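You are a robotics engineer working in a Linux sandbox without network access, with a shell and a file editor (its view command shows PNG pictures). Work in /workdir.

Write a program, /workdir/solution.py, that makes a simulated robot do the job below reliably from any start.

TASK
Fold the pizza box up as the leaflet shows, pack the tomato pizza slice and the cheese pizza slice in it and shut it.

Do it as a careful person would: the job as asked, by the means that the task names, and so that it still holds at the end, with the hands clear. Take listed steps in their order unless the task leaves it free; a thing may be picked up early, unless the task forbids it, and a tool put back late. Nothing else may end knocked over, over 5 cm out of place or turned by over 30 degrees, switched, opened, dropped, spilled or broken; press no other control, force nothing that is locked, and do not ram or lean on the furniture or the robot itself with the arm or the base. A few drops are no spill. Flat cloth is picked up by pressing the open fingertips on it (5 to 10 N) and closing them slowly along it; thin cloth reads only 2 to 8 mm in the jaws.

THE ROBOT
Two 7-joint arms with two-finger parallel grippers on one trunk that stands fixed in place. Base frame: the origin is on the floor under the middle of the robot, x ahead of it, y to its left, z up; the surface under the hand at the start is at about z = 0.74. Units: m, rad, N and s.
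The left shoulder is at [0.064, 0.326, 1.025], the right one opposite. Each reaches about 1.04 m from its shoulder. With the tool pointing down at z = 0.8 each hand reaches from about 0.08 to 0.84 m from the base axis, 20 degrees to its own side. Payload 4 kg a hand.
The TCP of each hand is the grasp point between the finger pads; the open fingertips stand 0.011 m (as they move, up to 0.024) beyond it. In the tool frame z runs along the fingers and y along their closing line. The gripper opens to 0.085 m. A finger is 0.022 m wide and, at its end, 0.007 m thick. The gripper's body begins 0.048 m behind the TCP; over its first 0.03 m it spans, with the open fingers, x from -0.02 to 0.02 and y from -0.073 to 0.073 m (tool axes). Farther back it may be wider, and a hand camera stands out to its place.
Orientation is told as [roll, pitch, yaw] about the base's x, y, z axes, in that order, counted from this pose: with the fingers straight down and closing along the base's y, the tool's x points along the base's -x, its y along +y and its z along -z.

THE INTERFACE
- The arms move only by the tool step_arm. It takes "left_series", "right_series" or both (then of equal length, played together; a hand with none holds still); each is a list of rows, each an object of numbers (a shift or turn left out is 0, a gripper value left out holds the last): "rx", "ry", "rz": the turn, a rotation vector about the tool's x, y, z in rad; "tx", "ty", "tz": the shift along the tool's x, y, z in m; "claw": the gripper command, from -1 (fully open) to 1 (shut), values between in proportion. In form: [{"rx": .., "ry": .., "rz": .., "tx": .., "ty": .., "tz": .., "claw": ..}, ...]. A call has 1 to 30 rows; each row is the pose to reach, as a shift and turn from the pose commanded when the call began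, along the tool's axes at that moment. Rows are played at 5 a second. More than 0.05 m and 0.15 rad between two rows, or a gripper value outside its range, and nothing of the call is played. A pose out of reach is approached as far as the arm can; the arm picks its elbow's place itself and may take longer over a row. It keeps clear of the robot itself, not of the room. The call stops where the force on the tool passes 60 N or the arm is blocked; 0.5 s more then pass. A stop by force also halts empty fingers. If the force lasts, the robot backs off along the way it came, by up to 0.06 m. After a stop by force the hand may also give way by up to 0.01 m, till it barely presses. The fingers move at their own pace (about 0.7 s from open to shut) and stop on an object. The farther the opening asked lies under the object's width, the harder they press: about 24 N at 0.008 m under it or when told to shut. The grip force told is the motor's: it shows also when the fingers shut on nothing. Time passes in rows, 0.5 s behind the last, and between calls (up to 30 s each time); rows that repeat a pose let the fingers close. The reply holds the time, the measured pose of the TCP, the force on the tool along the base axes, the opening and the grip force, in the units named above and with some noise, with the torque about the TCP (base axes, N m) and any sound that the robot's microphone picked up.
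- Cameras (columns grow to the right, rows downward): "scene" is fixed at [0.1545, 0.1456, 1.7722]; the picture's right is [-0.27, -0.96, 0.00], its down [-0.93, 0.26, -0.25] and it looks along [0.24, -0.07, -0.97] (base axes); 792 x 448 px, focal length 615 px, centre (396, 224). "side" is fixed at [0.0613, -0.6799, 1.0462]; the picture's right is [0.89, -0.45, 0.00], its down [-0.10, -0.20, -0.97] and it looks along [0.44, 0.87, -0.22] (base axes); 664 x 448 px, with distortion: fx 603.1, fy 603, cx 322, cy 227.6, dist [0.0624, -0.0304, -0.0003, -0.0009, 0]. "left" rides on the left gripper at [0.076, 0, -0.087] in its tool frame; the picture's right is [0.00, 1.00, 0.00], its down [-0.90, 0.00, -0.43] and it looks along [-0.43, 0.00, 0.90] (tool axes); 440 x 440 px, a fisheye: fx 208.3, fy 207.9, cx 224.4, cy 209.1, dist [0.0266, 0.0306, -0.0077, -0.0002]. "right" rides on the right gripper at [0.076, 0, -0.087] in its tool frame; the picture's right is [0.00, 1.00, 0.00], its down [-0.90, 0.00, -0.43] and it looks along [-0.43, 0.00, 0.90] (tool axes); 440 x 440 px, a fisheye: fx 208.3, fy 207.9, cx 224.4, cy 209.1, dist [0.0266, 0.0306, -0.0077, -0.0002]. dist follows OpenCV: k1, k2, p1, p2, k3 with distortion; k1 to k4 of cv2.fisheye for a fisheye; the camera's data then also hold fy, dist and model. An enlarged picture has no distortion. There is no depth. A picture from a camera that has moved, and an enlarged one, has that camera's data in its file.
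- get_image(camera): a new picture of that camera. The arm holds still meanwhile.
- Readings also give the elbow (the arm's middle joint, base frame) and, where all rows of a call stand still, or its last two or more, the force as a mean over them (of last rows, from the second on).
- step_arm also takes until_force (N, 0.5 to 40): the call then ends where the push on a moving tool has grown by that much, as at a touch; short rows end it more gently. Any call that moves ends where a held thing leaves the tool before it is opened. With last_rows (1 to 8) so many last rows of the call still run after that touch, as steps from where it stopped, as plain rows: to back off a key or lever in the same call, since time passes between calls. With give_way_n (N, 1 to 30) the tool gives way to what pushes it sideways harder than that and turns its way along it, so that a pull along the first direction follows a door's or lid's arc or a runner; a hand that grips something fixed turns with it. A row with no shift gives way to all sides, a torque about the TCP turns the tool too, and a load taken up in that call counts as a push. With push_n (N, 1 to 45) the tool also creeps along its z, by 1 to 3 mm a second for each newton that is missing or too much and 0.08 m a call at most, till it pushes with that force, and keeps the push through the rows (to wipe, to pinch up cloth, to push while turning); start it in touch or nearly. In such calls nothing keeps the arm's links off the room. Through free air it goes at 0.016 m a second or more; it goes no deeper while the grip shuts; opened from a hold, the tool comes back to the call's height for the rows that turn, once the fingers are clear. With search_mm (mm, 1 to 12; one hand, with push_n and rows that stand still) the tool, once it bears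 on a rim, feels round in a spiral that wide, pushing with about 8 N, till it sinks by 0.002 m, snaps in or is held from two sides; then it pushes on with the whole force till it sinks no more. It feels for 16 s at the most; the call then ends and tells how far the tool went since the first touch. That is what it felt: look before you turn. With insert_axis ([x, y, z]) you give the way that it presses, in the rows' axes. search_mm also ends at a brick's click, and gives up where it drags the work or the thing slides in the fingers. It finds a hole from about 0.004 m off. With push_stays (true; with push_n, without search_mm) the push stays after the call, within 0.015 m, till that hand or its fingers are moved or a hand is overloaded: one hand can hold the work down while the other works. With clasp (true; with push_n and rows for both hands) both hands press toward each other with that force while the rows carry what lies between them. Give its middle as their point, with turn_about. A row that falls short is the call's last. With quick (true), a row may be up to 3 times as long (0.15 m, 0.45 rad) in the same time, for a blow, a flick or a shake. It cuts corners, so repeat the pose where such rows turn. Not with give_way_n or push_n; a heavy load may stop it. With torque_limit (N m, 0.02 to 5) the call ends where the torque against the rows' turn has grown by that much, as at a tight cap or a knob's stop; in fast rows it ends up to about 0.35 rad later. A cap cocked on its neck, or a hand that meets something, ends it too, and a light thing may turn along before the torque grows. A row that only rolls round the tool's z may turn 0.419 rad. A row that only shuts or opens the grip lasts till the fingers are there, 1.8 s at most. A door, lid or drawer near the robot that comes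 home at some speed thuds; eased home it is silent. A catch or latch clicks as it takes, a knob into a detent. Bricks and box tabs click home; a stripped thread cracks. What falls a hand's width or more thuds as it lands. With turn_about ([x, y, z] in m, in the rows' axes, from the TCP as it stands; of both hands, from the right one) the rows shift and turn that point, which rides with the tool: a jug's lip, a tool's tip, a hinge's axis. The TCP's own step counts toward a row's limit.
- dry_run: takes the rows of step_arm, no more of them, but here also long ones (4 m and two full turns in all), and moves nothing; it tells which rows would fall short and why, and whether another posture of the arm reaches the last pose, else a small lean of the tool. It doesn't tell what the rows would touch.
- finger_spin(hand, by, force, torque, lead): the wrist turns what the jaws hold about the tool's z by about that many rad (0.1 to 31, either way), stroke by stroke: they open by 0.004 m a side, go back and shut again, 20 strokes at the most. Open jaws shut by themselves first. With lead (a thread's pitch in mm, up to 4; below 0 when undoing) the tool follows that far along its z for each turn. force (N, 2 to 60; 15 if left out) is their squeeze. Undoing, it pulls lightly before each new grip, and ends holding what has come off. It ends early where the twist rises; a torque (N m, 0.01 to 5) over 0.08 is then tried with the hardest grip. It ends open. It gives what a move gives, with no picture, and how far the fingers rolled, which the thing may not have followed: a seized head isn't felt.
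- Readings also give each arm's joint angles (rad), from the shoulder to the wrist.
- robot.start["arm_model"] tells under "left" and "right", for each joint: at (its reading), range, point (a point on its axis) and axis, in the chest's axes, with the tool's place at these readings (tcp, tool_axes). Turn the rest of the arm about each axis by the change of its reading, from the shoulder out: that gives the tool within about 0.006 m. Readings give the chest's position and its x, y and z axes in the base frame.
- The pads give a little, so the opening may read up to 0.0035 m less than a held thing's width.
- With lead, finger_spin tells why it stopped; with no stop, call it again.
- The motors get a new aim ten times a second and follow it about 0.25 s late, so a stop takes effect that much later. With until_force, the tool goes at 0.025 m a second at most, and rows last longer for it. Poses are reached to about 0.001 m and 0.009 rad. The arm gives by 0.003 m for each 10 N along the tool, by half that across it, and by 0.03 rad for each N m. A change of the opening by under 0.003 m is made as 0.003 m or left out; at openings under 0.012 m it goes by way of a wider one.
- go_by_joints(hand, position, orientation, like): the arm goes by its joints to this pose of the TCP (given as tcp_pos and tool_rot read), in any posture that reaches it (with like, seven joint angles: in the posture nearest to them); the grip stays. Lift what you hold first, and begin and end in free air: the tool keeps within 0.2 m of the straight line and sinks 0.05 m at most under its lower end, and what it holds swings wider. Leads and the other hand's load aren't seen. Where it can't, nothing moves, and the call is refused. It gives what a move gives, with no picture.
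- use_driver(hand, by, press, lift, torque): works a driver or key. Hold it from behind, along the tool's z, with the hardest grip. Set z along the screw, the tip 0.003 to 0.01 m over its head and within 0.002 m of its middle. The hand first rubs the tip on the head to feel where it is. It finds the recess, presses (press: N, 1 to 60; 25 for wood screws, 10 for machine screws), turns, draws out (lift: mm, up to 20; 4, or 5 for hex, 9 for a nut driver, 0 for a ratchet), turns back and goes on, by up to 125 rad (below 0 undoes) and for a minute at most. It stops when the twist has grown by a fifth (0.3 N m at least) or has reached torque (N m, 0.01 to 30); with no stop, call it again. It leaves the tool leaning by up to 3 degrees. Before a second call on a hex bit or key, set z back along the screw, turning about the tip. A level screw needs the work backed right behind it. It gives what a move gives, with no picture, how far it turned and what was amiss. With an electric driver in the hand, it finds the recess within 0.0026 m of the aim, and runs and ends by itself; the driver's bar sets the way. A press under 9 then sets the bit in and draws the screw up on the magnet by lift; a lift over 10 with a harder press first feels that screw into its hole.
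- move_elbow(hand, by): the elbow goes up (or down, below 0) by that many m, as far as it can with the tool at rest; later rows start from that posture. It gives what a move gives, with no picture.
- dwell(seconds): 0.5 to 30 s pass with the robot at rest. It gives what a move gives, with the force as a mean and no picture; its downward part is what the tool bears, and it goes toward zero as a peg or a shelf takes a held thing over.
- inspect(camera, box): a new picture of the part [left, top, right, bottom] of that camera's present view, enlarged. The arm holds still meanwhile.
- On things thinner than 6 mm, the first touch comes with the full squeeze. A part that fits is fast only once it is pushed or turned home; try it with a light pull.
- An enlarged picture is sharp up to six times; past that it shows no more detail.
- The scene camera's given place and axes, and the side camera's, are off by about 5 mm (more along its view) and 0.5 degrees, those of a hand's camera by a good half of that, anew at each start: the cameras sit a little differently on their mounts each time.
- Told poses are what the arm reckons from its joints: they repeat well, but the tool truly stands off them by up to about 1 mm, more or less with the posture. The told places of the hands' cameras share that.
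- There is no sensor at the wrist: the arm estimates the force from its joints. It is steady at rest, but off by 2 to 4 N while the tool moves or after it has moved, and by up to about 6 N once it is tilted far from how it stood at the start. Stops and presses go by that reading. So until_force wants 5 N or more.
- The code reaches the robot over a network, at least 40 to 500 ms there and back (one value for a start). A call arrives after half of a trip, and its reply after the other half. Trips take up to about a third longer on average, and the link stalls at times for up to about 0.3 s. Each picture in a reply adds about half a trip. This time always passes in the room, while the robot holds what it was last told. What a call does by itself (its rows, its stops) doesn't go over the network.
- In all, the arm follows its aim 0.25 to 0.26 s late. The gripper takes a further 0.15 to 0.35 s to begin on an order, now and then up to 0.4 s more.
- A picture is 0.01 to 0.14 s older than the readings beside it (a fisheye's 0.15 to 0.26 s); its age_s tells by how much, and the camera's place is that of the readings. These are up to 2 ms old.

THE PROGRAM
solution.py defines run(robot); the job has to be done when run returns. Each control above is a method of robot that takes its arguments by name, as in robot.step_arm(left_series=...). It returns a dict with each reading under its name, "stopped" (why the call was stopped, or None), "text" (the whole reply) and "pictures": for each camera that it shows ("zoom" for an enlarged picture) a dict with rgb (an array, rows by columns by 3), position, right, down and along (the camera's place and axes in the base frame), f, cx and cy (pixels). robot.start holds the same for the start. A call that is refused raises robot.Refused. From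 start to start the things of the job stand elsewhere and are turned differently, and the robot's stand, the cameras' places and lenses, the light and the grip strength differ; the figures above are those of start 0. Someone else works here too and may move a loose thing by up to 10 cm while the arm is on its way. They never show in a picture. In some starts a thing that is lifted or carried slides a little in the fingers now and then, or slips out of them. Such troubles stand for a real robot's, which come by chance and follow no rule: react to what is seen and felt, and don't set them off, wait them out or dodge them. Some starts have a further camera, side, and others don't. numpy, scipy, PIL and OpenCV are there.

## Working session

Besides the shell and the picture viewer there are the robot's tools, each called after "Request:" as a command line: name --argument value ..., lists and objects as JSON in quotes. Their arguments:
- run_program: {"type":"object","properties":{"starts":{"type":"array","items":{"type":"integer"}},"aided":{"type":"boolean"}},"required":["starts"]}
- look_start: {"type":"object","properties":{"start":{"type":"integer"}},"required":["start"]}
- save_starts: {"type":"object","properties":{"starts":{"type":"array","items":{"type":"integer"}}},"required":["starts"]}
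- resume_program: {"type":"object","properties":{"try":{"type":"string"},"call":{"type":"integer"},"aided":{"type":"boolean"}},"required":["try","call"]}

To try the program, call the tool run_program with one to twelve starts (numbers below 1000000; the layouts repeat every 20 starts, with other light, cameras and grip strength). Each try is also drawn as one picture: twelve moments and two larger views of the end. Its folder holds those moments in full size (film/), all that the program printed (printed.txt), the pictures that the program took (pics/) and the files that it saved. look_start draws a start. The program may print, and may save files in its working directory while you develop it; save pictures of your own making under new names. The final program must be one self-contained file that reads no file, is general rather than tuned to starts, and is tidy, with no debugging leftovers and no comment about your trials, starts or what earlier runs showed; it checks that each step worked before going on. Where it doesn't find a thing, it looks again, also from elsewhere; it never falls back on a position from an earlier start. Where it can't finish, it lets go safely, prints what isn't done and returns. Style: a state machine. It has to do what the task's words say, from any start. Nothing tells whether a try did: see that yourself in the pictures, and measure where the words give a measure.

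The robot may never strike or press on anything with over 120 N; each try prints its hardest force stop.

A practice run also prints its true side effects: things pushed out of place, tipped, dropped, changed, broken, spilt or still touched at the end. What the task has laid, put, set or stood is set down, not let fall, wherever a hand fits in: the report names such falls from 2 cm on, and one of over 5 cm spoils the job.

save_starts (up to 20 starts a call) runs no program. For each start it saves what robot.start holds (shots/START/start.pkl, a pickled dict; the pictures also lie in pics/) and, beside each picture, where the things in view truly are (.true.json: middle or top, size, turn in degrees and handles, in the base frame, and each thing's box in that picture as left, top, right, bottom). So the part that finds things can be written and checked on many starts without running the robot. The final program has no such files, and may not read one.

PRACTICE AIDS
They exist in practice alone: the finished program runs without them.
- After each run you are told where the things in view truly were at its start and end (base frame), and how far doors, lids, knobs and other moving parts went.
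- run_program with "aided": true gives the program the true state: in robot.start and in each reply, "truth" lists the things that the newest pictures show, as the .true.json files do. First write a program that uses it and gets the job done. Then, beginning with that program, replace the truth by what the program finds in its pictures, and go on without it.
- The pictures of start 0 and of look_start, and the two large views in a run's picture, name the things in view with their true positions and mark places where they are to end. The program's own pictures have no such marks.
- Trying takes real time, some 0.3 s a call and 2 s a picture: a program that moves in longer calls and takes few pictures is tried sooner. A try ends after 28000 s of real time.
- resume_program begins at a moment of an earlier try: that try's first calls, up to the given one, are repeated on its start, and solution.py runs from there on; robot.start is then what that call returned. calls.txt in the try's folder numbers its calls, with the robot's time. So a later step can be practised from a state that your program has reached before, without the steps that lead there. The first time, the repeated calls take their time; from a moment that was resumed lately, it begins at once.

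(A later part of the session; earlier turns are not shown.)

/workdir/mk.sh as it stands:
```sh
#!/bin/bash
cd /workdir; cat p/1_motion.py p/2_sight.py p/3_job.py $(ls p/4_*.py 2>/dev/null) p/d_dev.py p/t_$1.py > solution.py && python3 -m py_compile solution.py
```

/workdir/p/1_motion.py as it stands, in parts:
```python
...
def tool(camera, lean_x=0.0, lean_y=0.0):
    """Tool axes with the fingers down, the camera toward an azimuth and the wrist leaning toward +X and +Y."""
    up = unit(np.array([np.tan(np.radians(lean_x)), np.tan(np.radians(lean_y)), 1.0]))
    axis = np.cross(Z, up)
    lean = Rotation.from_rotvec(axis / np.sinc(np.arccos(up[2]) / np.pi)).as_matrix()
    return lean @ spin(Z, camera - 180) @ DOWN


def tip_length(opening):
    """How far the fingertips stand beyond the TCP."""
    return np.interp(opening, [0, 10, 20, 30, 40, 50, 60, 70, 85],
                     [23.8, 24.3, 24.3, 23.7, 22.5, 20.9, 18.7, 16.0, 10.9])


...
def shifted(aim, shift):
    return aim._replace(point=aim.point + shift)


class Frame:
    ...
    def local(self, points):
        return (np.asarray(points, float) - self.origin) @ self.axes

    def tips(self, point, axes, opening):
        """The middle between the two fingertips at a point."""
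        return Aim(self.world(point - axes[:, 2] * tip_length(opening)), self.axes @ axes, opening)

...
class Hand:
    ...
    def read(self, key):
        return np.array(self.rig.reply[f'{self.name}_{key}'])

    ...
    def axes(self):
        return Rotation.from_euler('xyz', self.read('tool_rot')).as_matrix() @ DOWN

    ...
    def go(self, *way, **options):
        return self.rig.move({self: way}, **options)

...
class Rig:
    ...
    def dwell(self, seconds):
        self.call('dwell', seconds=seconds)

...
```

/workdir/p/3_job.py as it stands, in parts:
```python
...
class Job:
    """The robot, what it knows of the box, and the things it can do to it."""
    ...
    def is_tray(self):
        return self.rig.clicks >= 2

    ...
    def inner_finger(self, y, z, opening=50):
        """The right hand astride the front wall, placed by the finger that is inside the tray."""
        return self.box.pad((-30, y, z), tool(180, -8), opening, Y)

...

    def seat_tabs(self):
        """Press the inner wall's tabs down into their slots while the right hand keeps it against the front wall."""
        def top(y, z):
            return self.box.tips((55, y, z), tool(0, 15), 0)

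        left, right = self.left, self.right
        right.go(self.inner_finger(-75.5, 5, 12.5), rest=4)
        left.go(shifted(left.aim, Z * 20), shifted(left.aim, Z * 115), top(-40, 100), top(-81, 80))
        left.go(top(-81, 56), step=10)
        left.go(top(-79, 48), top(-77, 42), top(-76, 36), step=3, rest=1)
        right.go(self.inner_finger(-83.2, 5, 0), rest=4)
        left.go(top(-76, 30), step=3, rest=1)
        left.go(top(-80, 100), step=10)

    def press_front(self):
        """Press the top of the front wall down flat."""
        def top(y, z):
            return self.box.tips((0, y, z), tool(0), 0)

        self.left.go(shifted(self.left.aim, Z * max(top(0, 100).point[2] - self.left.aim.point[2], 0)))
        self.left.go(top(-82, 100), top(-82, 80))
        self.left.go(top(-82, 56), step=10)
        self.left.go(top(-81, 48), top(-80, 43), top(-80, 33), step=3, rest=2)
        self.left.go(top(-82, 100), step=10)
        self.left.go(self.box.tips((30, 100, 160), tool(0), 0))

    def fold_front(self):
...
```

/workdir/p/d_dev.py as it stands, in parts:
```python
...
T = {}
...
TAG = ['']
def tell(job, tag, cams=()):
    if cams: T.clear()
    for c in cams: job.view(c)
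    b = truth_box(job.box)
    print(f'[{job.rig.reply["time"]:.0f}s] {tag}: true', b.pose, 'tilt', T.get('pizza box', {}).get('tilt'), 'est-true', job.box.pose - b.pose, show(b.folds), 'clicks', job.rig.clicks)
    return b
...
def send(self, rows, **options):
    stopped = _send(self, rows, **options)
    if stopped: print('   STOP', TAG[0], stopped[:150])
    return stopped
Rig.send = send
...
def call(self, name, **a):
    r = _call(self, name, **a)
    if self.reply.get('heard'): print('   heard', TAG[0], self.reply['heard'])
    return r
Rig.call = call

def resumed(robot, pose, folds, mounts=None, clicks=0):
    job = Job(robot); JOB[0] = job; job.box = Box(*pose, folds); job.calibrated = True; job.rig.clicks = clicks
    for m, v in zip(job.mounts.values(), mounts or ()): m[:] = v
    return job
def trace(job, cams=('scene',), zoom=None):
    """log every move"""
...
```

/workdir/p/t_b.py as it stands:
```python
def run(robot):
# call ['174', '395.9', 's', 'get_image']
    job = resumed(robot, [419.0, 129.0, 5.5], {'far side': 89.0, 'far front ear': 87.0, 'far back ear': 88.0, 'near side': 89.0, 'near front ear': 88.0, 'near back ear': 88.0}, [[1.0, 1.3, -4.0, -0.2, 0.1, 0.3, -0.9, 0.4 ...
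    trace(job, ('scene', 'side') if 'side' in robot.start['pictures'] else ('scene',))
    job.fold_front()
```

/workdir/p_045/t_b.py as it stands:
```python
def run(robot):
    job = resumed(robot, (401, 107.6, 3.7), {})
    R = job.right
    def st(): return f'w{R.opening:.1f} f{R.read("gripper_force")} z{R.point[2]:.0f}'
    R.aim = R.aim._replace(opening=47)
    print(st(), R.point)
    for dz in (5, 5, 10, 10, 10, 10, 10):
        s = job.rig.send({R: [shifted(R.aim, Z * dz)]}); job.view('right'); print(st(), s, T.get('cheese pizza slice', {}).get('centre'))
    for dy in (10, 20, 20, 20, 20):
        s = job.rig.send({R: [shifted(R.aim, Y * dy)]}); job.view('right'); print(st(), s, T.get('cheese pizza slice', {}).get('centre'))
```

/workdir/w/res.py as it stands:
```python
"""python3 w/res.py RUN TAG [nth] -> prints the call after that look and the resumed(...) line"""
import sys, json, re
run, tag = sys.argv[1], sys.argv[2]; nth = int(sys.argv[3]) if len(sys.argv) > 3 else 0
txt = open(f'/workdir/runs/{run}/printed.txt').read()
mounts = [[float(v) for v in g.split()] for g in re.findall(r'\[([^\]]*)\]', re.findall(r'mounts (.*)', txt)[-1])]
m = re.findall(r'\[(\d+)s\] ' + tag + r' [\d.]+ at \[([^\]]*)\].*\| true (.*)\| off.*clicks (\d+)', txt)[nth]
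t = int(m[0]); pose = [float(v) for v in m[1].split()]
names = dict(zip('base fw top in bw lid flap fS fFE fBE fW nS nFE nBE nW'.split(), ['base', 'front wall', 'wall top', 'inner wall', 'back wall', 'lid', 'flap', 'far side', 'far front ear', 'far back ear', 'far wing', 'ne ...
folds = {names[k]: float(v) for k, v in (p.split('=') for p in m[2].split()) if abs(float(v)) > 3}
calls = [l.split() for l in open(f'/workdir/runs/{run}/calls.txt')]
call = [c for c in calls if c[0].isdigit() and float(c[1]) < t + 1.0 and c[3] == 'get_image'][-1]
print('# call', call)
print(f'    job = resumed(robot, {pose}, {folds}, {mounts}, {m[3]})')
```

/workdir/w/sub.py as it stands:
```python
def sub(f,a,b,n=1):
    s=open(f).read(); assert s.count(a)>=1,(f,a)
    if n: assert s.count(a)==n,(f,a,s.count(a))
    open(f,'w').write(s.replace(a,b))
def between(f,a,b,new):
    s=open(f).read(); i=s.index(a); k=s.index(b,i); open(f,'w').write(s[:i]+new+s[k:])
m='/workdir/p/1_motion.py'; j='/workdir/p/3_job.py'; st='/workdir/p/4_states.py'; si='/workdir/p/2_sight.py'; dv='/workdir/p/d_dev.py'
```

```bash
cd /workdir; cut -c1-215 runs/053_start27/printed.txt | head -26; awk '$2>395 && $2<492' runs/051_start27/calls.txt | sed 's/ s step_arm//' | tr '\n' ';'; ls runs/051_start27/film runs/051_start34/film runs/051_start32/film
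```

```text
399s L [  0.7  67.4 129.6] w0 g[ 0.6 -0.8 -0.4] F[ 1. -2. -0.] R [   0.2 -160.   130.7] w50 g[0.2 0.  0.6] F[ 1.  2. -2.] | [0. 0.] 
401s L [ 0.2 67.6 74.8] w0 g[ 0.1 -0.5 -0.2] F[ 1. -1. -0.] r [   0.2 -160.2  130.3] w50 g[ 0.2 -0.2  0.2] F[ 1.  2. -3.] | [0. 0.] 
   glance 0.78 [ 0.1 -0.9  0.1] true-est [ 0.   0.  -0.5]
405s L [ 0.8 67.5 10.1] w0 g[ 0.7 -0.6  0.1] F[ 1. -1. -0.] r [   0.2 -160.2  130.3] w50 g[ 0.2 -0.2  0.2] F[ 1.  2. -2.] | [0. 0.] 
407s L [ 1.5 67.7  2.7] w0 g[ 1.4 -0.3 10.4] F[-1.  2. 24.] r [  -0.1 -160.3  130.5] w50 g[-0.2 -0.2  0.4] F[ 1.  2. -2.] | [0. 0.] 
408s L [ 1.5 67.7  2.6] w0 g[ 1.4 -0.3 14. ] F[-2.  4. 34.] r [  -0.3 -160.2  130.5] w50 g[-0.4 -0.2  0.4] F[ 1.  2. -2.] | [0. 0.] 
   press left depth 14.3 F [-3.2  5.1 34.1] give [ 1.4 -0.2 14. ]
410s l [ 1.6 67.6  2.6] w0 g[ 1.5 -0.5 14. ] F[-2.  4. 34.] R [  -0.5 -167.8   78.3] w50 g[-0.5 -0.1  0.6] F[-4. -0. -2.] | [0. 0.] 
412s l [ 1.7 67.3  2.6] w0 g[ 1.5 -0.7 14. ] F[-2.  4. 34.] R [   0.6 -168.1   11.6] w50 g[ 0.6 -0.   0.9] F[ 0.  1. -1.] | [0. 0.] 
415s l [ 1.8 67.5  2.6] w0 g[ 1.7 -0.5 14. ] F[-2.  3. 34.] R [   1.2 -160.4    1.8] w54 g[  1.3 -12.1   0.1] F[ -3. -17.   1.] | [0. 0.] 
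419s l [ 1.9 67.9  2.6] w0 g[ 1.8 -0.1 14. ] F[-2.  4. 34.] R [   1.2 -143.4   38.2] w53 g[ 1.2 -7.3  4. ] F[ -3. -14.   9.] | [0. 0.] top=14 in=36
421s l [ 1.9 67.8  2.6] w0 g[ 1.8 -0.2 14. ] F[-2.  4. 34.] R [   0.2 -168.7   34.8] w53 g[ 0.1 -0.5  1. ] F[-1.  3. -1.] | [0. 0.] in=13
   lift right 12.1/17N 7.3/14N box [0. 0.] in=13
424s l [ 1.9 67.6  2.8] w0 g[ 1.8 -0.5 14.2] F[-2.  4. 34.] R [   0.4 -159.7    4.3] w52 g[ 0.4 -4.8  0.4] F[-2. -5. -0.] | [0. 0.] in=13
433s l [ 2.  67.4  2.8] w0 g[ 1.8 -0.6 14.2] F[-2.  4. 34.] R [ -0.5 -42.6  82.5] w50 g[-0.5 -0.   1.6] F[ 0. -3.  1.] | [0. 0.] fw=87 top=12 in=32
436s l [ 2.1 67.2  2.8] w0 g[ 1.9 -0.8 14.2] F[-1.  3. 34.] R [ -29.3 -205.3   78.6] w50 g[ 0.6 -0.3  0.6] F[-2.  1. -2.] | [0. 0.] fw=42 top=4 in=18
445s l [ 2.3 67.   2.8] w0 g[ 2.1 -1.  14.2] F[-1.  3. 33.] R [-30.1 -72.3  38.4] w42 g[-0.2  0.6  2.3] F[-0.  1.  2.] | [ 1.  -0.1] fw=90 top=18 in=100 fFE=90
448s l [ 2.4 66.9  2.6] w0 g[ 2.2 -1.  14. ] F[-1.  3. 33.] R [-30.  -71.8   3.3] w37 g[-0.   0.2  3.1] F[-0.  1.  5.] | [ 1.  -0.1] fw=88 top=14 in=124
450s l [ 2.4 66.7  2.6] w0 g[ 2.2 -1.2 14. ] F[-1.  2. 34.] R [-30.1 -71.9   4. ] w37 g[-0.   0.5 -1.3] F[ 2.  4. -3.] | [ 0.9 -1.1] fw=88 top=14 in=124
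452s l [ 2.5 66.5  2.6] w0 g[ 2.3 -1.4 14. ] F[-1.  2. 33.] R [-29.2 -74.8   6.9] w30 g[0.7 0.1 1.7] F[ 0.  3. -2.] | [ 0.9 -1.1] fw=90 top=14 in=135 fFE=90
454s l [ 2.6 66.4  2.7] w0 g[ 2.4 -1.5 14.1] F[-1.  1. 33.] R [-29.3 -77.9   5.9] w24 g[0.7 1.  0.6] F[ 1.  4. -2.] | [ 0.9 -1.1] fw=90 top=25 in=134 fFE=90
457s l [ 2.6 66.2  2.7] w0 g[ 2.4 -1.8 14.1] F[-1.  1. 33.] R [-29.4 -84.    5.9] w12 g[ 0.4 -0.9  1.3] F[ 1.  1. -2.] | [ 0.9 -1.1] fw=91 top=53 in=124 fFE=90
459s l [ 2.6 66.2  2.7] w0 g[ 2.4 -1.8 14.1] F[-1.  1. 33.] R [-29.8 -82.5   6.9] w15 g[ 0.2 -0.8  1.9] F[-1. -3.  1.] | [ 0.9 -1.1] fw=90 top=46 in=125 fFE=90
462s L [ 55.5 -81.4  79.4] w0 g[ 0.5 -0.6 -0.6] F[ 0. -1. -1.] r [-30.  -81.3   6.5] w14 g[0.  0.4 1.5] F[-2. -0. -1.] | [0.1 1. ] fw=90 top=48 in=124 fFE=90
464s L [ 55.7 -81.3  57.3] w0 g[ 0.6 -0.4  1.3] F[-1.  0.  5.] r [-29.9 -81.5   6.4] w14 g[0.1 0.2 1.4] F[-2. -0. -1.] | [0. 0.] fw=90 top=49 in=124 fFE=90
467s L [ 55.9 -80.1  54.9] w0 g[ 0.7 -4.  19. ] F[-5.  0. 35.] r [-29.8 -81.8   6. ] w13 g[ 0.2 -0.   1. ] F[-0. -1. -3.] | [0.1 1. ] fw=90 top=70 in=106 fFE=90
172 395.4;173 395.6 s get_image;174 395.9 s get_image;175 400.5;176 401.8;177 402.0 s get_image;178 405.5;179 407.4;180 408.3;181 409.6;182 411.5;183 414.3;184 417.8;185 419.3;186 419.5 s get_image;187 422.4;188 429.1;189 430.2;190 433.3;191 440.1;192 441.3;193 444.0;194 445.7;195 447.2;196 448.9;197 451.3;198 453.0;199 455.7;200 457.9;201 460.2;202 462.5;203 464.2;204 465.5;205 467.9;206 470.0;207 472.7;208 473.8;209 474.7;210 476.3;211 477.6;212 480.5;213 482.6;214 484.4;215 485.5;216 489.8;217 490.0 s get_image;218 490.3 s get_image;runs/051_start27/film:
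00_0s.png
01_51s.png
02_69s.png
03_105s.png
04_137s.png
05_167s.png
06_243s.png
07_302s.png
08_420s.png
09_530s.png
10_589s.png
11_678s.png

runs/051_start32/film:
00_0s.png
01_47s.png
02_80s.png
03_111s.png
04_157s.png
05_222s.png
06_330s.png
07_438s.png
08_549s.png
09_619s.png
10_725s.png
11_806s.png

runs/051_start34/film:
00_0s.png
01_46s.png
02_75s.png
03_107s.png
04_158s.png
05_219s.png
06_351s.png
07_484s.png
08_571s.png
09_623s.png
10_734s.png
11_800s.png
```

```bash
cd /workdir; (echo 'def run(robot):'; python3 w/res.py 051_start27 BACK_EARS; cat <<'EOF'
    self = job; left, right, box = job.left, job.right, job.box
    left.aim = box.tips((0, 68, 3 - 13.0), tool(0, 0, 12), 0); right.aim = job.inner_finger(-54, 0, 36)
    trace(job, ('scene', 'right'))
    right.go(right.aim)
    for place in ((-55, 5, 35), (-61, 5, 28), (-69, 5, 20), (-83.2, 5, 0)):
        right.go(job.inner_finger(*place), step=4, rest=3)
    self.seat_tabs()
    right.go(self.inner_finger(-68, 6, 30), rest=4)
    right.go(self.inner_finger(-58, 20, 50), self.inner_finger(-58, 90), self.inner_finger(-100, 115), step=15)
    right.go(box.tips((-100, -150, 130), tool(180), 50))
    self.press_front()
EOF
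) > p/t_b.py; ./mk.sh b
```

```text
(no output)
```

Request:
resume_program --try "051_start27" --call 193 --aided true

```text
start 27: the program ran to its end; ended at 498 s after 63 calls; force stops 0; side effects: none; picture: runs/054_start27/film.png
truly, at the start (base frame, m): pizza box middle [0.386, 0.113, 0.741], turned 19.0 degrees; tomato pizza slice middle [0.545, -0.185, 0.757], turned -156.0 degrees; pizza box inside top [0.385, 0.115, 0.743], turned 19.0 degrees; cheese pizza slice middle [0.465, -0.221, 0.757], turned -156.0 degrees; leaflet middle [0.718, 0.197, 0.873], turned -76.0 degrees; clear pane middle [0.423, -0.35, 0.794], turned 0.0 degrees; pizza box right side middle [0.485, 0.148, 0.741], turned to 0.0 degrees (shut 90.0, open 0.0); pizza box right back ear middle [0.449, 0.252, 0.741], turned to 0.0 degrees (shut 90.0, open 0.0); pizza box right front ear middle [0.522, 0.041, 0.741], turned to -0.0 degrees (shut 90.0, open 0.0); pizza box back wall middle [0.349, 0.218, 0.741], turned to -0.0 degrees (shut 90.0, open 0.0); pizza board middle [0.505, -0.203, 0.744], turned 114.0 degrees; yellow sign middle [0.423, -0.41, 0.765], turned 0.0 degrees; pane holder middle [0.423, -0.38, 0.752], turned 0.0 degrees; pizza box front wall middle [0.422, 0.008, 0.741], turned to -0.0 degrees (shut 90.0, open 0.0); pizza box right lid wing middle [0.404, 0.352, 0.741], turned to 0.0 degrees (shut 90.0, open 0.0); pizza box wall top middle [0.431, -0.018, 0.741], turned to 0.0 degrees (shut 90.0, open 0.0)
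truly, at the end (base frame, m): pizza box middle [0.421, 0.129, 0.742], turned 5.0 degrees; tomato pizza slice middle [0.545, -0.185, 0.757], turned -156.0 degrees; pizza box inside top [0.421, 0.131, 0.743], turned 5.0 degrees; cheese pizza slice middle [0.465, -0.221, 0.757], turned -156.0 degrees; pizza box left front ear middle [0.376, 0.041, 0.765], turned to 89.6 degrees (shut 90.0, open 0.0); pizza box wall top middle [0.428, 0.046, 0.789], turned to 92.0 degrees (shut 90.0, open 0.0); pizza box right back ear middle [0.468, 0.218, 0.766], turned to 88.3 degrees (shut 90.0, open 0.0); pizza box front wall middle [0.428, 0.043, 0.766], turned to 89.4 degrees (shut 90.0, open 0.0); pizza box inner wall middle [0.428, 0.05, 0.766], turned to 87.2 degrees (shut 90.0, open 0.0); pizza box left back ear middle [0.359, 0.208, 0.765], turned to 88.1 degrees (shut 90.0, open 0.0); pizza box back wall middle [0.411, 0.239, 0.742], turned to -0.0 degrees (shut 90.0, open 0.0); pizza box right side middle [0.502, 0.136, 0.766], turned to 89.6 degrees (shut 90.0, open 0.0); pizza box left side middle [0.34, 0.122, 0.766], turned to 90.1 degrees (shut 90.0, open 0.0); pizza box right front ear middle [0.48, 0.051, 0.766], turned to 89.6 degrees (shut 90.0, open 0.0); pizza box lid middle [0.401, 0.345, 0.741], turned to 0.0 degrees (shut 90.0, open 0.0); pizza box right lid wing middle [0.496, 0.356, 0.742], turned to 0.2 degrees (shut 90.0, open 0.0)
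truly, parts that move: pizza box right side turns from 90 (shut) to 0 (open) degrees: 0 at the start, 0 to 90 on the way, 89.6 at the end; pizza box right back ear turns from 90 (shut) to 0 (open) degrees: 0 at the start, 0 to 88.4 on the way, 88.3 at the end; pizza box right front ear turns from 90 (shut) to 0 (open) degrees: -0 at the start, -0 to 90 on the way, 89.6 at the end; pizza box back wall turns from 90 (shut) to 0 (open) degrees: -0 at the start, -1.6 to 0.6 on the way, -0 at the end; pizza box front wall turns from 90 (shut) to 0 (open) degrees: -0 at the start, -0.1 to 90.6 on the way, 89.4 at the end; pizza box right lid wing turns from 90 (shut) to 0 (open) degrees: 0 at the start, 0 to 0.2 on the way, 0.2 at the end; pizza box wall top turns from 90 (shut) to 0 (open) degrees: 0 at the start, 0 to 93.1 on the way, 92 at the end; pizza box left front ear turns from 90 (shut) to 0 (open) degrees: 87.8 at the start, 87.8 to 90 on the way, 89.6 at the end
 -2.] | [ 0.9 -1.1] fw=90 top=49 in=123 fFE=90
462s L [ 54.4 -81.3  79.7] w0 g[-0.6 -0.3 -0.3] F[ 0. -1. -1.] r [-29.7 -82.3   4.9] w14 g[ 0.4 -0.5 -0.1] F[ 1.  3. -2.] | [0. 0.] fw=90 top=49 in=123 fFE=90
464s L [ 55.1 -81.1  57.6] w0 g[ 0.1 -0.   1.6] F[ 1. -1.  4.] r [-29.7 -82.3   4.7] w14 g[ 0.4 -0.5 -0.3] F[ 1.  3. -3.] | [0. 0.] fw=90 top=50 in=123 fFE=90
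467s L [ 55.3 -80.2  55.2] w0 g[ 0.1 -3.9 19.2] F[-4.  0. 34.] r [-29.8 -82.3   5.1] w13 g[ 0.1 -0.5  0.1] F[ 1.  2. -2.] | [ 1.  -0.1] fw=90 top=70 in=105 fFE=90
470s l [ 55.5 -80.   54.5] w0 g[ 0.3 -3.8 18.6] F[-4. -0. 32.] R [-30.  -83.4   4.9] w9 g[-0.1 -0.2  0.3] F[-1.  2. -1.] | [2.1 0.8] fw=90 top=76 in=105 fFE=90
   heard  click, click
472s L [ 55.9 -80.2  53.7] w0 g[ 0.6 -3.9 23.8] F[-5.  2. 42.] r [-29.8 -83.5   4.7] w9 g[ 0.1 -0.3  0.1] F[ 2.  2. -2.] | [2.1 0.8] fw=90 top=81 in=100 fFE=90
475s L [ 54.7 -80.4 100.2] w0 g[-0.3 -0.3  0.2] F[ 0. -2. -2.] r [-29.5 -83.3   4.8] w9 g[ 0.4 -0.1  0.2] F[ 0.  2. -1.] | [2.1 0.8] fw=90 top=81 in=99 fFE=90
478s l [ 54.8 -80.2 100. ] w0 g[-0.2 -0.1  0. ] F[ 0. -1. -2.] R [-29.3 -83.5   6.2] w30 g[ 0.6 -0.5  0.1] F[-0.  3. -1.] | [ 2.  -0.2] fw=90 top=80 in=99 fFE=90
481s l [ 54.8 -80.3 100. ] w0 g[-0.2 -0.2  0. ] F[ 0. -2. -2.] R [ -30.1 -125.2  115.3] w50 g[-0.1 -0.2  0.2] F[-0.  1. -2.] | [ 2.  -0.2] fw=90 top=80 in=99 fFE=90
483s l [ 54.7 -80.2 100.1] w0 g[-0.3 -0.1  0.1] F[ 0. -2. -1.] R [ -99.5 -150.5  130.7] w50 g[ 0.4 -0.4  0.6] F[-1.  1. -1.] | [ 2.  -0.2] fw=90 top=80 in=99 fFE=90
485s L [ 54.8 -80.3 101. ] w0 g[-0.2 -0.2  0.2] F[ 0. -2. -1.] r [ -99.1 -150.2  130.2] w50 g[ 0.8 -0.2  0.1] F[-0.  1.  0.] | [ 2.  -0.2] fw=90 top=80 in=99 fFE=90
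487s L [ -0.5 -81.7  79.7] w0 g[-0.6  0.3 -0.3] F[ 0. -0.  0.] r [ -99.3 -150.2  130.2] w50 g[ 0.7 -0.2  0.1] F[0. 2. 0.] | [ 2.  -0.2] fw=90 top=80 in=99 fFE=90
489s L [  0.1 -82.1  56.2] w0 g[ 0.  -0.2  0.2] F[-0. -1. -1.] r [ -99.  -150.2  130.2] w50 g[ 0.9 -0.2  0.1] F[-0.  2.  0.] | [ 2.  -0.2] fw=90 top=80 in=99 fFE=90
492s L [  0.7 -84.   50.4] w0 g[ 0.6 -3.8 17.4] F[-4.  2. 34.] r [ -99.5 -150.1  130.4] w50 g[ 0.5 -0.1  0.3] F[0. 2. 0.] | [ 2.  -0.2] fw=89 top=93 in=87 fFE=90
495s L [  0.1 -81.9  99.8] w0 g[ 0.   0.  -0.2] F[ 1. -1. -2.] r [ -99.1 -150.2  130.3] w50 g[ 0.8 -0.2  0.2] F[0. 2. 0.] | [ 2.  -0.2] fw=89 top=92 in=87 fFE=90
498s L [ 29.6 100.1 160.1] w0 g[-0.5  0.1  0.1] F[ 0. -1. -2.] r [ -99.1 -150.3  130.3] w50 g[ 0.8 -0.3  0.2] F[0. 2. 0.] | [ 2.  -0.2] fw=89 top=92 in=87 fFE=90
```

```bash
cd /workdir; cat > /tmp/e.py <<'EOF'
exec(open('/workdir/w/sub.py').read())
sub(dv, """    if self.reply.get('heard'): print('   heard', TAG[0], self.reply['heard'])
    return r
""", """    if self.reply.get('heard'): print('   heard', TAG[0], self.reply['heard'])
    return r
def state_line(rig):
    b = JOB[0].box; s = ''
    for h in rig.hands:
        tip = b.local(h.point + h.axes[:, 2] * tip_length(h.opening))
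        s += f' {h.name[0].upper()} {tip} w{h.opening:.0f} g{h.give @ b.axes} F{(h.read("wrist_force") @ b.axes).round()}'
    return re.sub(r' +', ' ', s).replace('[ ', '[')
""")
sub(dv, """    if stopped: print('   STOP', TAG[0], stopped[:150])
""", """    if stopped and 'left the tool' not in stopped: print('   STOP', TAG[0], stopped[:70])
    if JOB[0]:
        import traceback
        who = [f for f in traceback.extract_stack() if f.name not in ('go', 'move', 'send', 'logged', 'grip')][-1]
        with open('moves.txt', 'a') as f: f.write(f'{self.reply["time"]:.1f} {TAG[0]} {who.name}:{who.lineno} {"".join(h.name[0] for h in rows)}{state_line(self)} {(stopped or "")[:60]} {self.reply.get("heard") or ""}\\n')
""")
EOF
python3 /tmp/e.py; (echo 'def run(robot):'; python3 w/res.py 051_start27 BACK_EARS; cat <<'EOF'
    tell(job, 'now', ('scene', 'left', 'right')); print(state_line(job.rig))
EOF
) > p/t_b.py; ./mk.sh b
```

```text
(no output)
```

Request:
resume_program --try "051_start27" --call 204 --aided true

```text
start 27: the program ran to its end; ended at 467 s after 3 calls; force stops 0; side effects: carry front is still touched; carry inner is still touched; carry roll is still touched; picture: runs/055_start27/film.png
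truly, at the start (base frame, m): pizza box middle [0.386, 0.113, 0.741], turned 19.0 degrees; tomato pizza slice middle [0.545, -0.185, 0.757], turned -156.0 degrees; pizza box inside top [0.385, 0.115, 0.743], turned 19.0 degrees; cheese pizza slice middle [0.465, -0.221, 0.757], turned -156.0 degrees; leaflet middle [0.718, 0.197, 0.873], turned -76.0 degrees; clear pane middle [0.423, -0.35, 0.794], turned 0.0 degrees; pizza box right side middle [0.485, 0.148, 0.741], turned to 0.0 degrees (shut 90.0, open 0.0); pizza box right back ear middle [0.449, 0.252, 0.741], turned to 0.0 degrees (shut 90.0, open 0.0); pizza box right front ear middle [0.522, 0.041, 0.741], turned to -0.0 degrees (shut 90.0, open 0.0); pizza box back wall middle [0.349, 0.218, 0.741], turned to -0.0 degrees (shut 90.0, open 0.0); pizza board middle [0.505, -0.203, 0.744], turned 114.0 degrees; yellow sign middle [0.423, -0.41, 0.765], turned 0.0 degrees; pane holder middle [0.423, -0.38, 0.752], turned 0.0 degrees; pizza box front wall middle [0.422, 0.008, 0.741], turned to -0.0 degrees (shut 90.0, open 0.0); pizza box right lid wing middle [0.404, 0.352, 0.741], turned to 0.0 degrees (shut 90.0, open 0.0); pizza box wall top middle [0.431, -0.018, 0.741], turned to 0.0 degrees (shut 90.0, open 0.0)
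truly, at the end (base frame, m): pizza box middle [0.424, 0.127, 0.743], turned 3.0 degrees; tomato pizza slice middle [0.545, -0.185, 0.757], turned -156.0 degrees; pizza box inside top [0.424, 0.129, 0.744], turned 3.0 degrees; cheese pizza slice middle [0.465, -0.221, 0.757], turned -156.0 degrees; pizza box left front ear middle [0.376, 0.041, 0.765], turned to 89.6 degrees (shut 90.0, open 0.0); pizza box inner wall middle [0.428, 0.047, 0.767], turned to 103.4 degrees (shut 90.0, open 0.0); pizza box front wall middle [0.428, 0.041, 0.766], turned to 90.0 degrees (shut 90.0, open 0.0); pizza box wall top middle [0.428, 0.044, 0.79], turned to 77.0 degrees (shut 90.0, open 0.0); pizza box right side middle [0.505, 0.131, 0.767], turned to 89.6 degrees (shut 90.0, open 0.0); pizza box left side middle [0.343, 0.123, 0.767], turned to 90.3 degrees (shut 90.0, open 0.0); pizza box right back ear middle [0.474, 0.214, 0.768], turned to 88.3 degrees (shut 90.0, open 0.0); pizza box left back ear middle [0.365, 0.208, 0.768], turned to 88.1 degrees (shut 90.0, open 0.0); pizza box back wall middle [0.418, 0.238, 0.744], turned to -1.3 degrees (shut 90.0, open 0.0); leaflet middle [0.718, 0.197, 0.873], turned -76.0 degrees; pizza board middle [0.505, -0.203, 0.744], turned 114.0 degrees; pizza box right lid wing middle [0.508, 0.351, 0.743], turned to 0.2 degrees (shut 90.0, open 0.0)
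truly, parts that move: pizza box right side turns from 90 (shut) to 0 (open) degrees: 0 at the start, 0 to 90.2 on the way, 89.6 at the end; pizza box right back ear turns from 90 (shut) to 0 (open) degrees: 0 at the start, 0 to 88.4 on the way, 88.3 at the end; pizza box right front ear turns from 90 (shut) to 0 (open) degrees: -0 at the start, -0 to 90 on the way, 89.6 at the end; pizza box back wall turns from 90 (shut) to 0 (open) degrees: -0 at the start, -1.6 to 0.6 on the way, -1.3 at the end; pizza box front wall turns from 90 (shut) to 0 (open) degrees: -0 at the start, -0 to 90.6 on the way, 90 at the end; pizza box right lid wing turns from 90 (shut) to 0 (open) degrees: 0 at the start, 0 to 0.2 on the way, 0.2 at the end; pizza box wall top turns from 90 (shut) to 0 (open) degrees: 0 at the start, 0 to 77 on the way, 77 at the end; pizza box left front ear turns from 90 (shut) to 0 (open) degrees: 89.4 at the start, 89.4 to 90 on the way, 89.6 at the end
[466s] now: true [424. 127.   3.] tilt 1 est-true [-5.   2.   2.5] fw=90 top=77 in=104 bw=-1 fS=90 fFE=90 fBE=88 nS=90 nFE=90 nBE=88 clicks 0
 L [57.1 -76.8 48.3] w0 g[0. 0. 0.] F[-3. 7. 37.] R [-29.8 -84.5 4.6] w10 g[0. 0. 0.] F[1. -1. -1.]
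```

```bash
cd /workdir; (echo 'def run(robot):'; python3 w/res.py 051_start27 BACK_EARS; cat <<'EOF'
    self = job; left, right, box = job.left, job.right, job.box
    def top(y, z): return self.box.tips((55, y, z), tool(0, 15), 0)
    tell(job, 'now', ('scene', 'left', 'right')); print(state_line(job.rig))
EOF
) > p/t_b.py; ./mk.sh b
```

```text
(no output)
```

Request:
resume_program --try "051_start27" --call 202 --aided true

```text
start 27: the program ran to its end; ended at 464 s after 3 calls; force stops 0; side effects: carry front is still touched; carry inner is still touched; carry roll is still touched; picture: runs/056_start27/film.png
truly, at the start (base frame, m): pizza box middle [0.386, 0.113, 0.741], turned 19.0 degrees; tomato pizza slice middle [0.545, -0.185, 0.757], turned -156.0 degrees; pizza box inside top [0.385, 0.115, 0.743], turned 19.0 degrees; cheese pizza slice middle [0.465, -0.221, 0.757], turned -156.0 degrees; leaflet middle [0.718, 0.197, 0.873], turned -76.0 degrees; clear pane middle [0.423, -0.35, 0.794], turned 0.0 degrees; pizza box right side middle [0.485, 0.148, 0.741], turned to 0.0 degrees (shut 90.0, open 0.0); pizza box right back ear middle [0.449, 0.252, 0.741], turned to 0.0 degrees (shut 90.0, open 0.0); pizza box right front ear middle [0.522, 0.041, 0.741], turned to -0.0 degrees (shut 90.0, open 0.0); pizza box back wall middle [0.349, 0.218, 0.741], turned to -0.0 degrees (shut 90.0, open 0.0); pizza board middle [0.505, -0.203, 0.744], turned 114.0 degrees; yellow sign middle [0.423, -0.41, 0.765], turned 0.0 degrees; pane holder middle [0.423, -0.38, 0.752], turned 0.0 degrees; pizza box front wall middle [0.422, 0.008, 0.741], turned to -0.0 degrees (shut 90.0, open 0.0); pizza box right lid wing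 middle [0.404, 0.352, 0.741], turned to 0.0 degrees (shut 90.0, open 0.0); pizza box wall top middle [0.431, -0.018, 0.741], turned to 0.0 degrees (shut 90.0, open 0.0)
truly, at the end (base frame, m): pizza box middle [0.424, 0.129, 0.743], turned 2.0 degrees; tomato pizza slice middle [0.545, -0.185, 0.757], turned -156.0 degrees; pizza box inside top [0.424, 0.13, 0.745], turned 2.0 degrees; cheese pizza slice middle [0.465, -0.221, 0.757], turned -156.0 degrees; pizza box left front ear middle [0.376, 0.043, 0.765], turned to 89.6 degrees (shut 90.0, open 0.0); pizza box inner wall middle [0.428, 0.049, 0.768], turned to 107.2 degrees (shut 90.0, open 0.0); pizza box front wall middle [0.428, 0.041, 0.766], turned to 89.7 degrees (shut 90.0, open 0.0); pizza box wall top middle [0.428, 0.044, 0.791], turned to 70.0 degrees (shut 90.0, open 0.0); pizza box right side middle [0.506, 0.131, 0.768], turned to 89.6 degrees (shut 90.0, open 0.0); pizza box left side middle [0.343, 0.125, 0.768], turned to 90.3 degrees (shut 90.0, open 0.0); pizza box right back ear middle [0.476, 0.214, 0.77], turned to 88.3 degrees (shut 90.0, open 0.0); pizza box left back ear middle [0.367, 0.21, 0.769], turned to 88.1 degrees (shut 90.0, open 0.0); pizza box back wall middle [0.42, 0.239, 0.746], turned to -1.6 degrees (shut 90.0, open 0.0); leaflet middle [0.718, 0.197, 0.873], turned -76.0 degrees; pizza board middle [0.505, -0.203, 0.744], turned 114.0 degrees; pizza box lid middle [0.416, 0.345, 0.744], turned to -0.6 degrees (shut 90.0, open 0.0)
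truly, parts that move: pizza box right side turns from 90 (shut) to 0 (open) degrees: 0 at the start, 0 to 90.2 on the way, 89.6 at the end; pizza box right back ear turns from 90 (shut) to 0 (open) degrees: 0 at the start, 0 to 88.4 on the way, 88.3 at the end; pizza box right front ear turns from 90 (shut) to 0 (open) degrees: -0 at the start, -0 to 90 on the way, 89.6 at the end; pizza box back wall turns from 90 (shut) to 0 (open) degrees: -0 at the start, -1.6 to 0.6 on the way, -1.6 at the end; pizza box front wall turns from 90 (shut) to 0 (open) degrees: -0 at the start, -0 to 90.6 on the way, 89.7 at the end; pizza box right lid wing turns from 90 (shut) to 0 (open) degrees: 0 at the start, 0 to 0.2 on the way, 0.2 at the end; pizza box wall top turns from 90 (shut) to 0 (open) degrees: 0 at the start, 0 to 70 on the way, 70 at the end; pizza box left front ear turns from 90 (shut) to 0 (open) degrees: 89.4 at the start, 89.4 to 90 on the way, 89.6 at the end
[462s] now: true [424. 129.   2.] tilt 1 est-true [-5.   0.   3.5] fw=90 top=70 in=107 bw=-2 fS=90 fFE=90 fBE=88 nS=90 nFE=90 nBE=88 clicks 0
 L [57. -77.2 49. ] w0 g[0. 0. 0.] F[-1. 4. 28.] R [-29.5 -82.4 4.6] w13 g[0. 0. 0.] F[0. -0. -3.]
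```

```bash
cd /workdir; (echo 'def run(robot):'; python3 w/res.py 051_start27 BACK_EARS; cat <<'EOF'
    self = job; left, right, box = job.left, job.right, job.box
    def top(y, z): return self.box.tips((55, y, z), tool(0, 15), 0)
    left.aim = top(-81, 56)
    tell(job, 'now', ('scene', 'left', 'right')); print(state_line(job.rig))
    for n in ('wall top', 'front wall', 'inner wall', 'right front ear', 'left front ear'):
        print(n, box.local(np.array(T['pizza box ' + n]['centre']) * 1000))
    robot.inspect(camera='left', box=[150, 150, 300, 300])
    trace(job)
    for y, z in ((-80.2, 53), (-79.5, 50), (-79, 48), (-78, 45), (-77, 42), (-76.5, 39), (-76, 36)):
        left.go(top(y, z))
    robot.inspect(camera='left', box=[150, 150, 300, 300])
EOF
) > p/t_b.py; ./mk.sh b
```

```text
(no output)
```

Request:
resume_program --try "051_start27" --call 201 --aided true

```text
start 27: the program ran to its end; ended at 471 s after 19 calls; force stops 0; side effects: carry front is still touched; carry inner is still touched; carry roll is still touched; picture: runs/057_start27/film.png
truly, at the start (base frame, m): pizza box middle [0.386, 0.113, 0.741], turned 19.0 degrees; tomato pizza slice middle [0.545, -0.185, 0.757], turned -156.0 degrees; pizza box inside top [0.385, 0.115, 0.743], turned 19.0 degrees; cheese pizza slice middle [0.465, -0.221, 0.757], turned -156.0 degrees; leaflet middle [0.718, 0.197, 0.873], turned -76.0 degrees; clear pane middle [0.423, -0.35, 0.794], turned 0.0 degrees; pizza box right side middle [0.485, 0.148, 0.741], turned to 0.0 degrees (shut 90.0, open 0.0); pizza box right back ear middle [0.449, 0.252, 0.741], turned to 0.0 degrees (shut 90.0, open 0.0); pizza box right front ear middle [0.522, 0.041, 0.741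], turned to -0.0 degrees (shut 90.0, open 0.0); pizza box back wall middle [0.349, 0.218, 0.741], turned to -0.0 degrees (shut 90.0, open 0.0); pizza board middle [0.505, -0.203, 0.744], turned 114.0 degrees; yellow sign middle [0.423, -0.41, 0.765], turned 0.0 degrees; pane holder middle [0.423, -0.38, 0.752], turned 0.0 degrees; pizza box front wall middle [0.422, 0.008, 0.741], turned to -0.0 degrees (shut 90.0, open 0.0); pizza box right lid wing middle [0.404, 0.352, 0.741], turned to 0.0 degrees (shut 90.0, open 0.0); pizza box wall top middle [0.431, -0.018, 0.741], turned to 0.0 degrees (shut 90.0, open 0.0)
truly, at the end (base frame, m): pizza box middle [0.424, 0.129, 0.742], turned 3.0 degrees; tomato pizza slice middle [0.545, -0.185, 0.757], turned -156.0 degrees; pizza box inside top [0.424, 0.13, 0.744], turned 3.0 degrees; cheese pizza slice middle [0.465, -0.221, 0.757], turned -156.0 degrees; pizza box left front ear middle [0.376, 0.042, 0.765], turned to 89.6 degrees (shut 90.0, open 0.0); pizza box inner wall middle [0.428, 0.049, 0.768], turned to 106.8 degrees (shut 90.0, open 0.0); pizza box front wall middle [0.428, 0.042, 0.766], turned to 89.7 degrees (shut 90.0, open 0.0); pizza box wall top middle [0.428, 0.045, 0.791], turned to 70.0 degrees (shut 90.0, open 0.0); pizza box right front ear middle [0.48, 0.048, 0.766], turned to 89.6 degrees (shut 90.0, open 0.0); pizza box right side middle [0.505, 0.132, 0.766], turned to 89.6 degrees (shut 90.0, open 0.0); pizza box left side middle [0.342, 0.124, 0.767], turned to 90.3 degrees (shut 90.0, open 0.0); pizza box right back ear middle [0.474, 0.215, 0.767], turned to 88.3 degrees (shut 90.0, open 0.0); pizza box left back ear middle [0.365, 0.21, 0.767], turned to 88.1 degrees (shut 90.0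, open 0.0); pizza box back wall middle [0.418, 0.239, 0.743], turned to -1.0 degrees (shut 90.0, open 0.0); leaflet middle [0.718, 0.197, 0.873], turned -76.0 degrees; pizza board middle [0.505, -0.203, 0.744], turned 114.0 degrees
truly, parts that move: pizza box right side turns from 90 (shut) to 0 (open) degrees: 0 at the start, 0 to 90.2 on the way, 89.6 at the end; pizza box right back ear turns from 90 (shut) to 0 (open) degrees: 0 at the start, 0 to 88.4 on the way, 88.3 at the end; pizza box right front ear turns from 90 (shut) to 0 (open) degrees: -0 at the start, -0 to 90 on the way, 89.6 at the end; pizza box back wall turns from 90 (shut) to 0 (open) degrees: -0 at the start, -1 to 0.6 on the way, -1 at the end; pizza box front wall turns from 90 (shut) to 0 (open) degrees: -0 at the start, -0 to 90.6 on the way, 89.7 at the end; pizza box right lid wing turns from 90 (shut) to 0 (open) degrees: 0 at the start, 0 to 0.2 on the way, 0.2 at the end; pizza box wall top turns from 90 (shut) to 0 (open) degrees: 0 at the start, 0 to 70 on the way, 70 at the end; pizza box left front ear turns from 90 (shut) to 0 (open) degrees: 89.4 at the start, 89.4 to 90 on the way, 89.6 at the end
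[460s] now: true [421. 128.   5.] tilt 0 est-true [-2.   1.   0.5] fw=90 top=59 in=116 fS=90 fFE=90 fBE=88 nS=90 nFE=90 nBE=88 clicks 0
 L [56.6 -78.3 55.8] w0 g[1.3 2.9 -0.1] F[0. -0. 3.] R [-29.3 -81.5 5.3] w22 g[0. 0. 0.] F[-0. 0. -2.]
wall top [  0.9 -84.5  51. ]
front wall [  0.6 -87.5  26. ]
inner wall [  0.4 -79.4  29. ]
right front ear [ 53.1 -85.5  26. ]
left front ear [-51.2 -83.5  25. ]
462s L [ 56.7 -77.8  54.6] w0 g[1.4 2.5 1.7] F[ 0. -1.  7.] r [-28.9 -82.3   4.4] w14 g[ 0.3 -0.7 -0.8] F[ 0.  0. -2.] | [ 2.  -0.2] fw=90 top=59 in=116 fFE=90
464s L [ 56.8 -78.   54.2] w0 g[1.6 1.7 4.3] F[-2. -1. 10.] r [-29.  -82.2   4.4] w13 g[ 0.2 -0.7 -0.8] F[ 1.  0. -2.] | [ 2.  -0.2] fw=90 top=62 in=114 fFE=90
465s L [ 57.  -77.4  53.1] w0 g[1.7 1.8 5.2] F[-2.  1. 13.] r [-29.1 -82.2   4.4] w13 g[ 0.1 -0.7 -0.8] F[ 0.  1. -3.] | [ 4.  -0.4] fw=90 top=69 in=107 fFE=90
466s L [ 57.5 -76.6  49.3] w0 g[2.2 1.7 4.4] F[ 0. -0. 12.] r [-29.3 -82.3   4.4] w13 g[-0.1 -0.8 -0.8] F[ 1.  1. -2.] | [ 4.  -0.4] fw=90 top=69 in=108 fFE=90
467s L [ 57.5 -76.6  49.1] w0 g[2.2 0.7 7.2] F[-0.  1. 17.] r [-29.3 -82.4   4.4] w13 g[-0.1 -0.9 -0.8] F[ 1.  1. -2.] | [ 4.  -0.4] fw=90 top=70 in=107 fFE=90
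469s L [ 57.5 -76.7  49. ] w0 g[ 2.2  0.2 10.1] F[-1.  0. 22.] r [-29.3 -82.4   4.4] w13 g[-0.1 -0.9 -0.8] F[ 1.  1. -2.] | [ 4.  -0.4] fw=90 top=70 in=107 fFE=90
470s L [ 57.6 -77.   48.9] w0 g[ 2.2 -0.6 13. ] F[-2.  1. 28.] r [-29.4 -82.4   4.4] w13 g[-0.2 -0.9 -0.8] F[ 1.  1. -2.] | [ 5.  -0.5] fw=90 top=70 in=107 fFE=90
```

```bash
cd /workdir; (echo 'def run(robot):'; python3 w/res.py 051_start27 BACK_EARS; cat <<'EOF'
    self = job; left, right, box = job.left, job.right, job.box
    print(robot.start['text'][:900])
    print(state_line(job.rig))
    for _ in range(4):
        job.rig.dwell(0.5); print(job.rig.reply['time'], state_line(job.rig))
EOF
) > p/t_b.py; ./mk.sh b
```

```text
(no output)
```

Request:
resume_program --try "051_start27" --call 200 --aided true

```text
start 27: the program ran to its end; ended at 463 s after 4 calls; force stops 0; side effects: carry is still touched; carry front is still touched; carry roll is still touched; carry inner is still touched; picture: runs/058_start27/film.png
truly, at the start (base frame, m): pizza box middle [0.386, 0.113, 0.741], turned 19.0 degrees; tomato pizza slice middle [0.545, -0.185, 0.757], turned -156.0 degrees; pizza box inside top [0.385, 0.115, 0.743], turned 19.0 degrees; cheese pizza slice middle [0.465, -0.221, 0.757], turned -156.0 degrees; leaflet middle [0.718, 0.197, 0.873], turned -76.0 degrees; clear pane middle [0.423, -0.35, 0.794], turned 0.0 degrees; pizza box right side middle [0.485, 0.148, 0.741], turned to 0.0 degrees (shut 90.0, open 0.0); pizza box right back ear middle [0.449, 0.252, 0.741], turned to 0.0 degrees (shut 90.0, open 0.0); pizza box right front ear middle [0.522, 0.041, 0.741], turned to -0.0 degrees (shut 90.0, open 0.0); pizza box back wall middle [0.349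, 0.218, 0.741], turned to -0.0 degrees (shut 90.0, open 0.0); pizza board middle [0.505, -0.203, 0.744], turned 114.0 degrees; yellow sign middle [0.423, -0.41, 0.765], turned 0.0 degrees; pane holder middle [0.423, -0.38, 0.752], turned 0.0 degrees; pizza box front wall middle [0.422, 0.008, 0.741], turned to -0.0 degrees (shut 90.0, open 0.0); pizza box right lid wing middle [0.404, 0.352, 0.741], turned to 0.0 degrees (shut 90.0, open 0.0); pizza box wall top middle [0.431, -0.018, 0.741], turned to 0.0 degrees (shut 90.0, open 0.0)
truly, at the end (base frame, m): pizza box middle [0.419, 0.129, 0.743], turned 6.0 degrees; tomato pizza slice middle [0.545, -0.185, 0.757], turned -156.0 degrees; pizza box inside top [0.419, 0.13, 0.744], turned 6.0 degrees; cheese pizza slice middle [0.465, -0.221, 0.757], turned -156.0 degrees; pizza box left front ear middle [0.376, 0.041, 0.767], turned to 90.0 degrees (shut 90.0, open 0.0); pizza box inner wall middle [0.427, 0.051, 0.772], turned to 124.2 degrees (shut 90.0, open 0.0); pizza box front wall middle [0.428, 0.043, 0.767], turned to 90.5 degrees (shut 90.0, open 0.0); pizza box wall top middle [0.428, 0.046, 0.793], turned to 48.7 degrees (shut 90.0, open 0.0); pizza box right front ear middle [0.479, 0.051, 0.766], turned to 90.0 degrees (shut 90.0, open 0.0); pizza box left side middle [0.338, 0.121, 0.768], turned to 90.4 degrees (shut 90.0, open 0.0); pizza box right side middle [0.5, 0.137, 0.766], turned to 90.3 degrees (shut 90.0, open 0.0); pizza box left back ear middle [0.357, 0.207, 0.767], turned to 88.2 degrees (shut 90.0, open 0.0); pizza box right back ear middle [0.465, 0.217, 0.766], turned to 88.3 degrees (shut 90.0, open 0.0); pizza box back wall middle [0.408, 0.239, 0.743], turned to 0.0 degrees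 (shut 90.0, open 0.0); leaflet middle [0.718, 0.197, 0.873], turned -76.0 degrees; pizza board middle [0.505, -0.203, 0.744], turned 114.0 degrees
truly, parts that move: pizza box right side turns from 90 (shut) to 0 (open) degrees: 0 at the start, 0 to 90.3 on the way, 90.3 at the end; pizza box right back ear turns from 90 (shut) to 0 (open) degrees: 0 at the start, 0 to 88.4 on the way, 88.3 at the end; pizza box right front ear turns from 90 (shut) to 0 (open) degrees: -0 at the start, -0 to 90 on the way, 90 at the end; pizza box back wall turns from 90 (shut) to 0 (open) degrees: -0 at the start, -0 to 0.6 on the way, 0 at the end; pizza box front wall turns from 90 (shut) to 0 (open) degrees: -0 at the start, -0 to 90.6 on the way, 90.5 at the end; pizza box right lid wing turns from 90 (shut) to 0 (open) degrees: 0 at the start, 0 to 0.2 on the way, 0.2 at the end; pizza box wall top turns from 90 (shut) to 0 (open) degrees: 0 at the start, 0 to 48.7 on the way, 48.7 at the end; pizza box left front ear turns from 90 (shut) to 0 (open) degrees: 89.4 at the start, 89.4 to 90 on the way, 90 at the end
time: 457.9
left_tcp_pos: [0.4882, 0.0542, 0.821]
left_tool_rot: [0.0, -0.258, -3.044]
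left_wrist_force: [0.6, -0.4, 5.1]
left_ft_torque: [0.08, 0.02, 0.08]
left_opening: 0.0
left_gripper_force: 17.7
left_joint angles: [-0.024, 1.222, -1.258, 1.309, -2.244, -1.459, 1.895]
left_elbow: [0.453, 0.3498, 1.174]
right_tcp_pos: [0.3937, 0.0441, 0.7693]
right_tool_rot: [-0.002, -0.138, 0.096]
right_wrist_force: [-1.3, 1.3, -3.6]
right_ft_torque: [-0.21, -0.27, 0.01]
right_opening: 0.0145
right_gripper_force: 4.5
right_joint angles: [0.653, 0.801, -0.389, 1.756, -2.471, -0.637, -1.372]
right_elbow: [0.3021, -0.1519, 1.3189]
left joints allow a turn about the tool's z of: [1.222, -5.411]
chest position: [-0.0001, 0.0001, 1.0248]
chest axes: [[1.0, 0.0, 0.0001], [0.0, 1.0, 0.0], [-0.0001, 0.0, 1.0]]
 L [55.6 -81.1 58. ] w0 g[0. 0. 0.] F[1. -0. 5.] R [-30. -82.1 5.2] w14 g[0. 0. 0.] F[-1. 1. -4.]
459.1  L [55.6 -81.1 58. ] w0 g[0. 0. 0.] F[0. -1. 5.] R [-30. -82.1 5.2] w14 g[0. 0. 0.] F[-1. 1. -4.]
460.3  L [55.6 -81.1 58. ] w0 g[0. 0. 0.] F[0. -0. 5.] R [-30. -82.1 5.2] w14 g[0. 0. 0.] F[-1. 1. -3.]
461.5  L [55.6 -81.1 58. ] w0 g[0. 0. 0.] F[0. -1. 5.] R [-30. -82.1 5.2] w14 g[0. 0. 0.] F[-1. 1. -3.]
462.7  L [55.6 -81.1 58. ] w0 g[0. 0. 0.] F[0. -1. 5.] R [-30. -82.1 5.2] w14 g[0. 0. 0.] F[-1. 1. -3.]
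```

```bash
cd /workdir; cat > /tmp/e.py <<'EOF'
exec(open('/workdir/w/sub.py').read())
sub(j, "((-55, 5, 35), (-61, 5, 28), (-69, 5, 20), (-83.2, 5, 0))", "((-55, 5, 35), (-61, 6, 28), (-69, 9, 20), (-83.2, 11, 0))")
between(j, "    def seat_tabs(self):", "    def press_front(self):", '''    def seat_tabs(self):
        """Press on the wall's top while the pinching fingers stroke the inner wall down, till its tabs click home."""
        def top(y, z):
            return self.box.tips((55, y, z), tool(0, 15), 0)

        left, right, finger = self.left, self.right, self.inner_finger
        left.go(shifted(left.aim, Z * 20), shifted(left.aim, Z * 115), top(-40, 100), top(-82, 80))
        left.go(top(-82, 56), step=10)
        left.go(top(-78, 36), step=3, rest=1)
        for stroke in range(4):
            if self.is_tray():
                break
            if stroke:
                right.go(finger(-75, 4, 14), rest=3)
                right.go(finger(-75, 11, 14))
                right.go(finger(-83.2, 11, 0), rest=3)
            right.go(finger(-83.2, 3, 0), step=2, rest=1)
        left.go(top(-82, 56), top(-82, 100), step=10)

''')
EOF
python3 /tmp/e.py; cat > w/tb.sh <<'EOF'
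#!/bin/bash
# w/tb.sh RUN TAG [nth] <<< body
cd /workdir; (echo 'def run(robot):'; python3 w/res.py "$@"; cat) > p/t_b.py; grep '# call' p/t_b.py; ./mk.sh b
EOF
chmod +x w/tb.sh; w/tb.sh 051_start27 BACK_EARS <<'EOF'
    _st = Job.seat_tabs
    def st(self): trace(job); _st(self)
    Job.seat_tabs = st
    job.fold_front()
EOF
```

```text
# call ['174', '395.9', 's', 'get_image']
```

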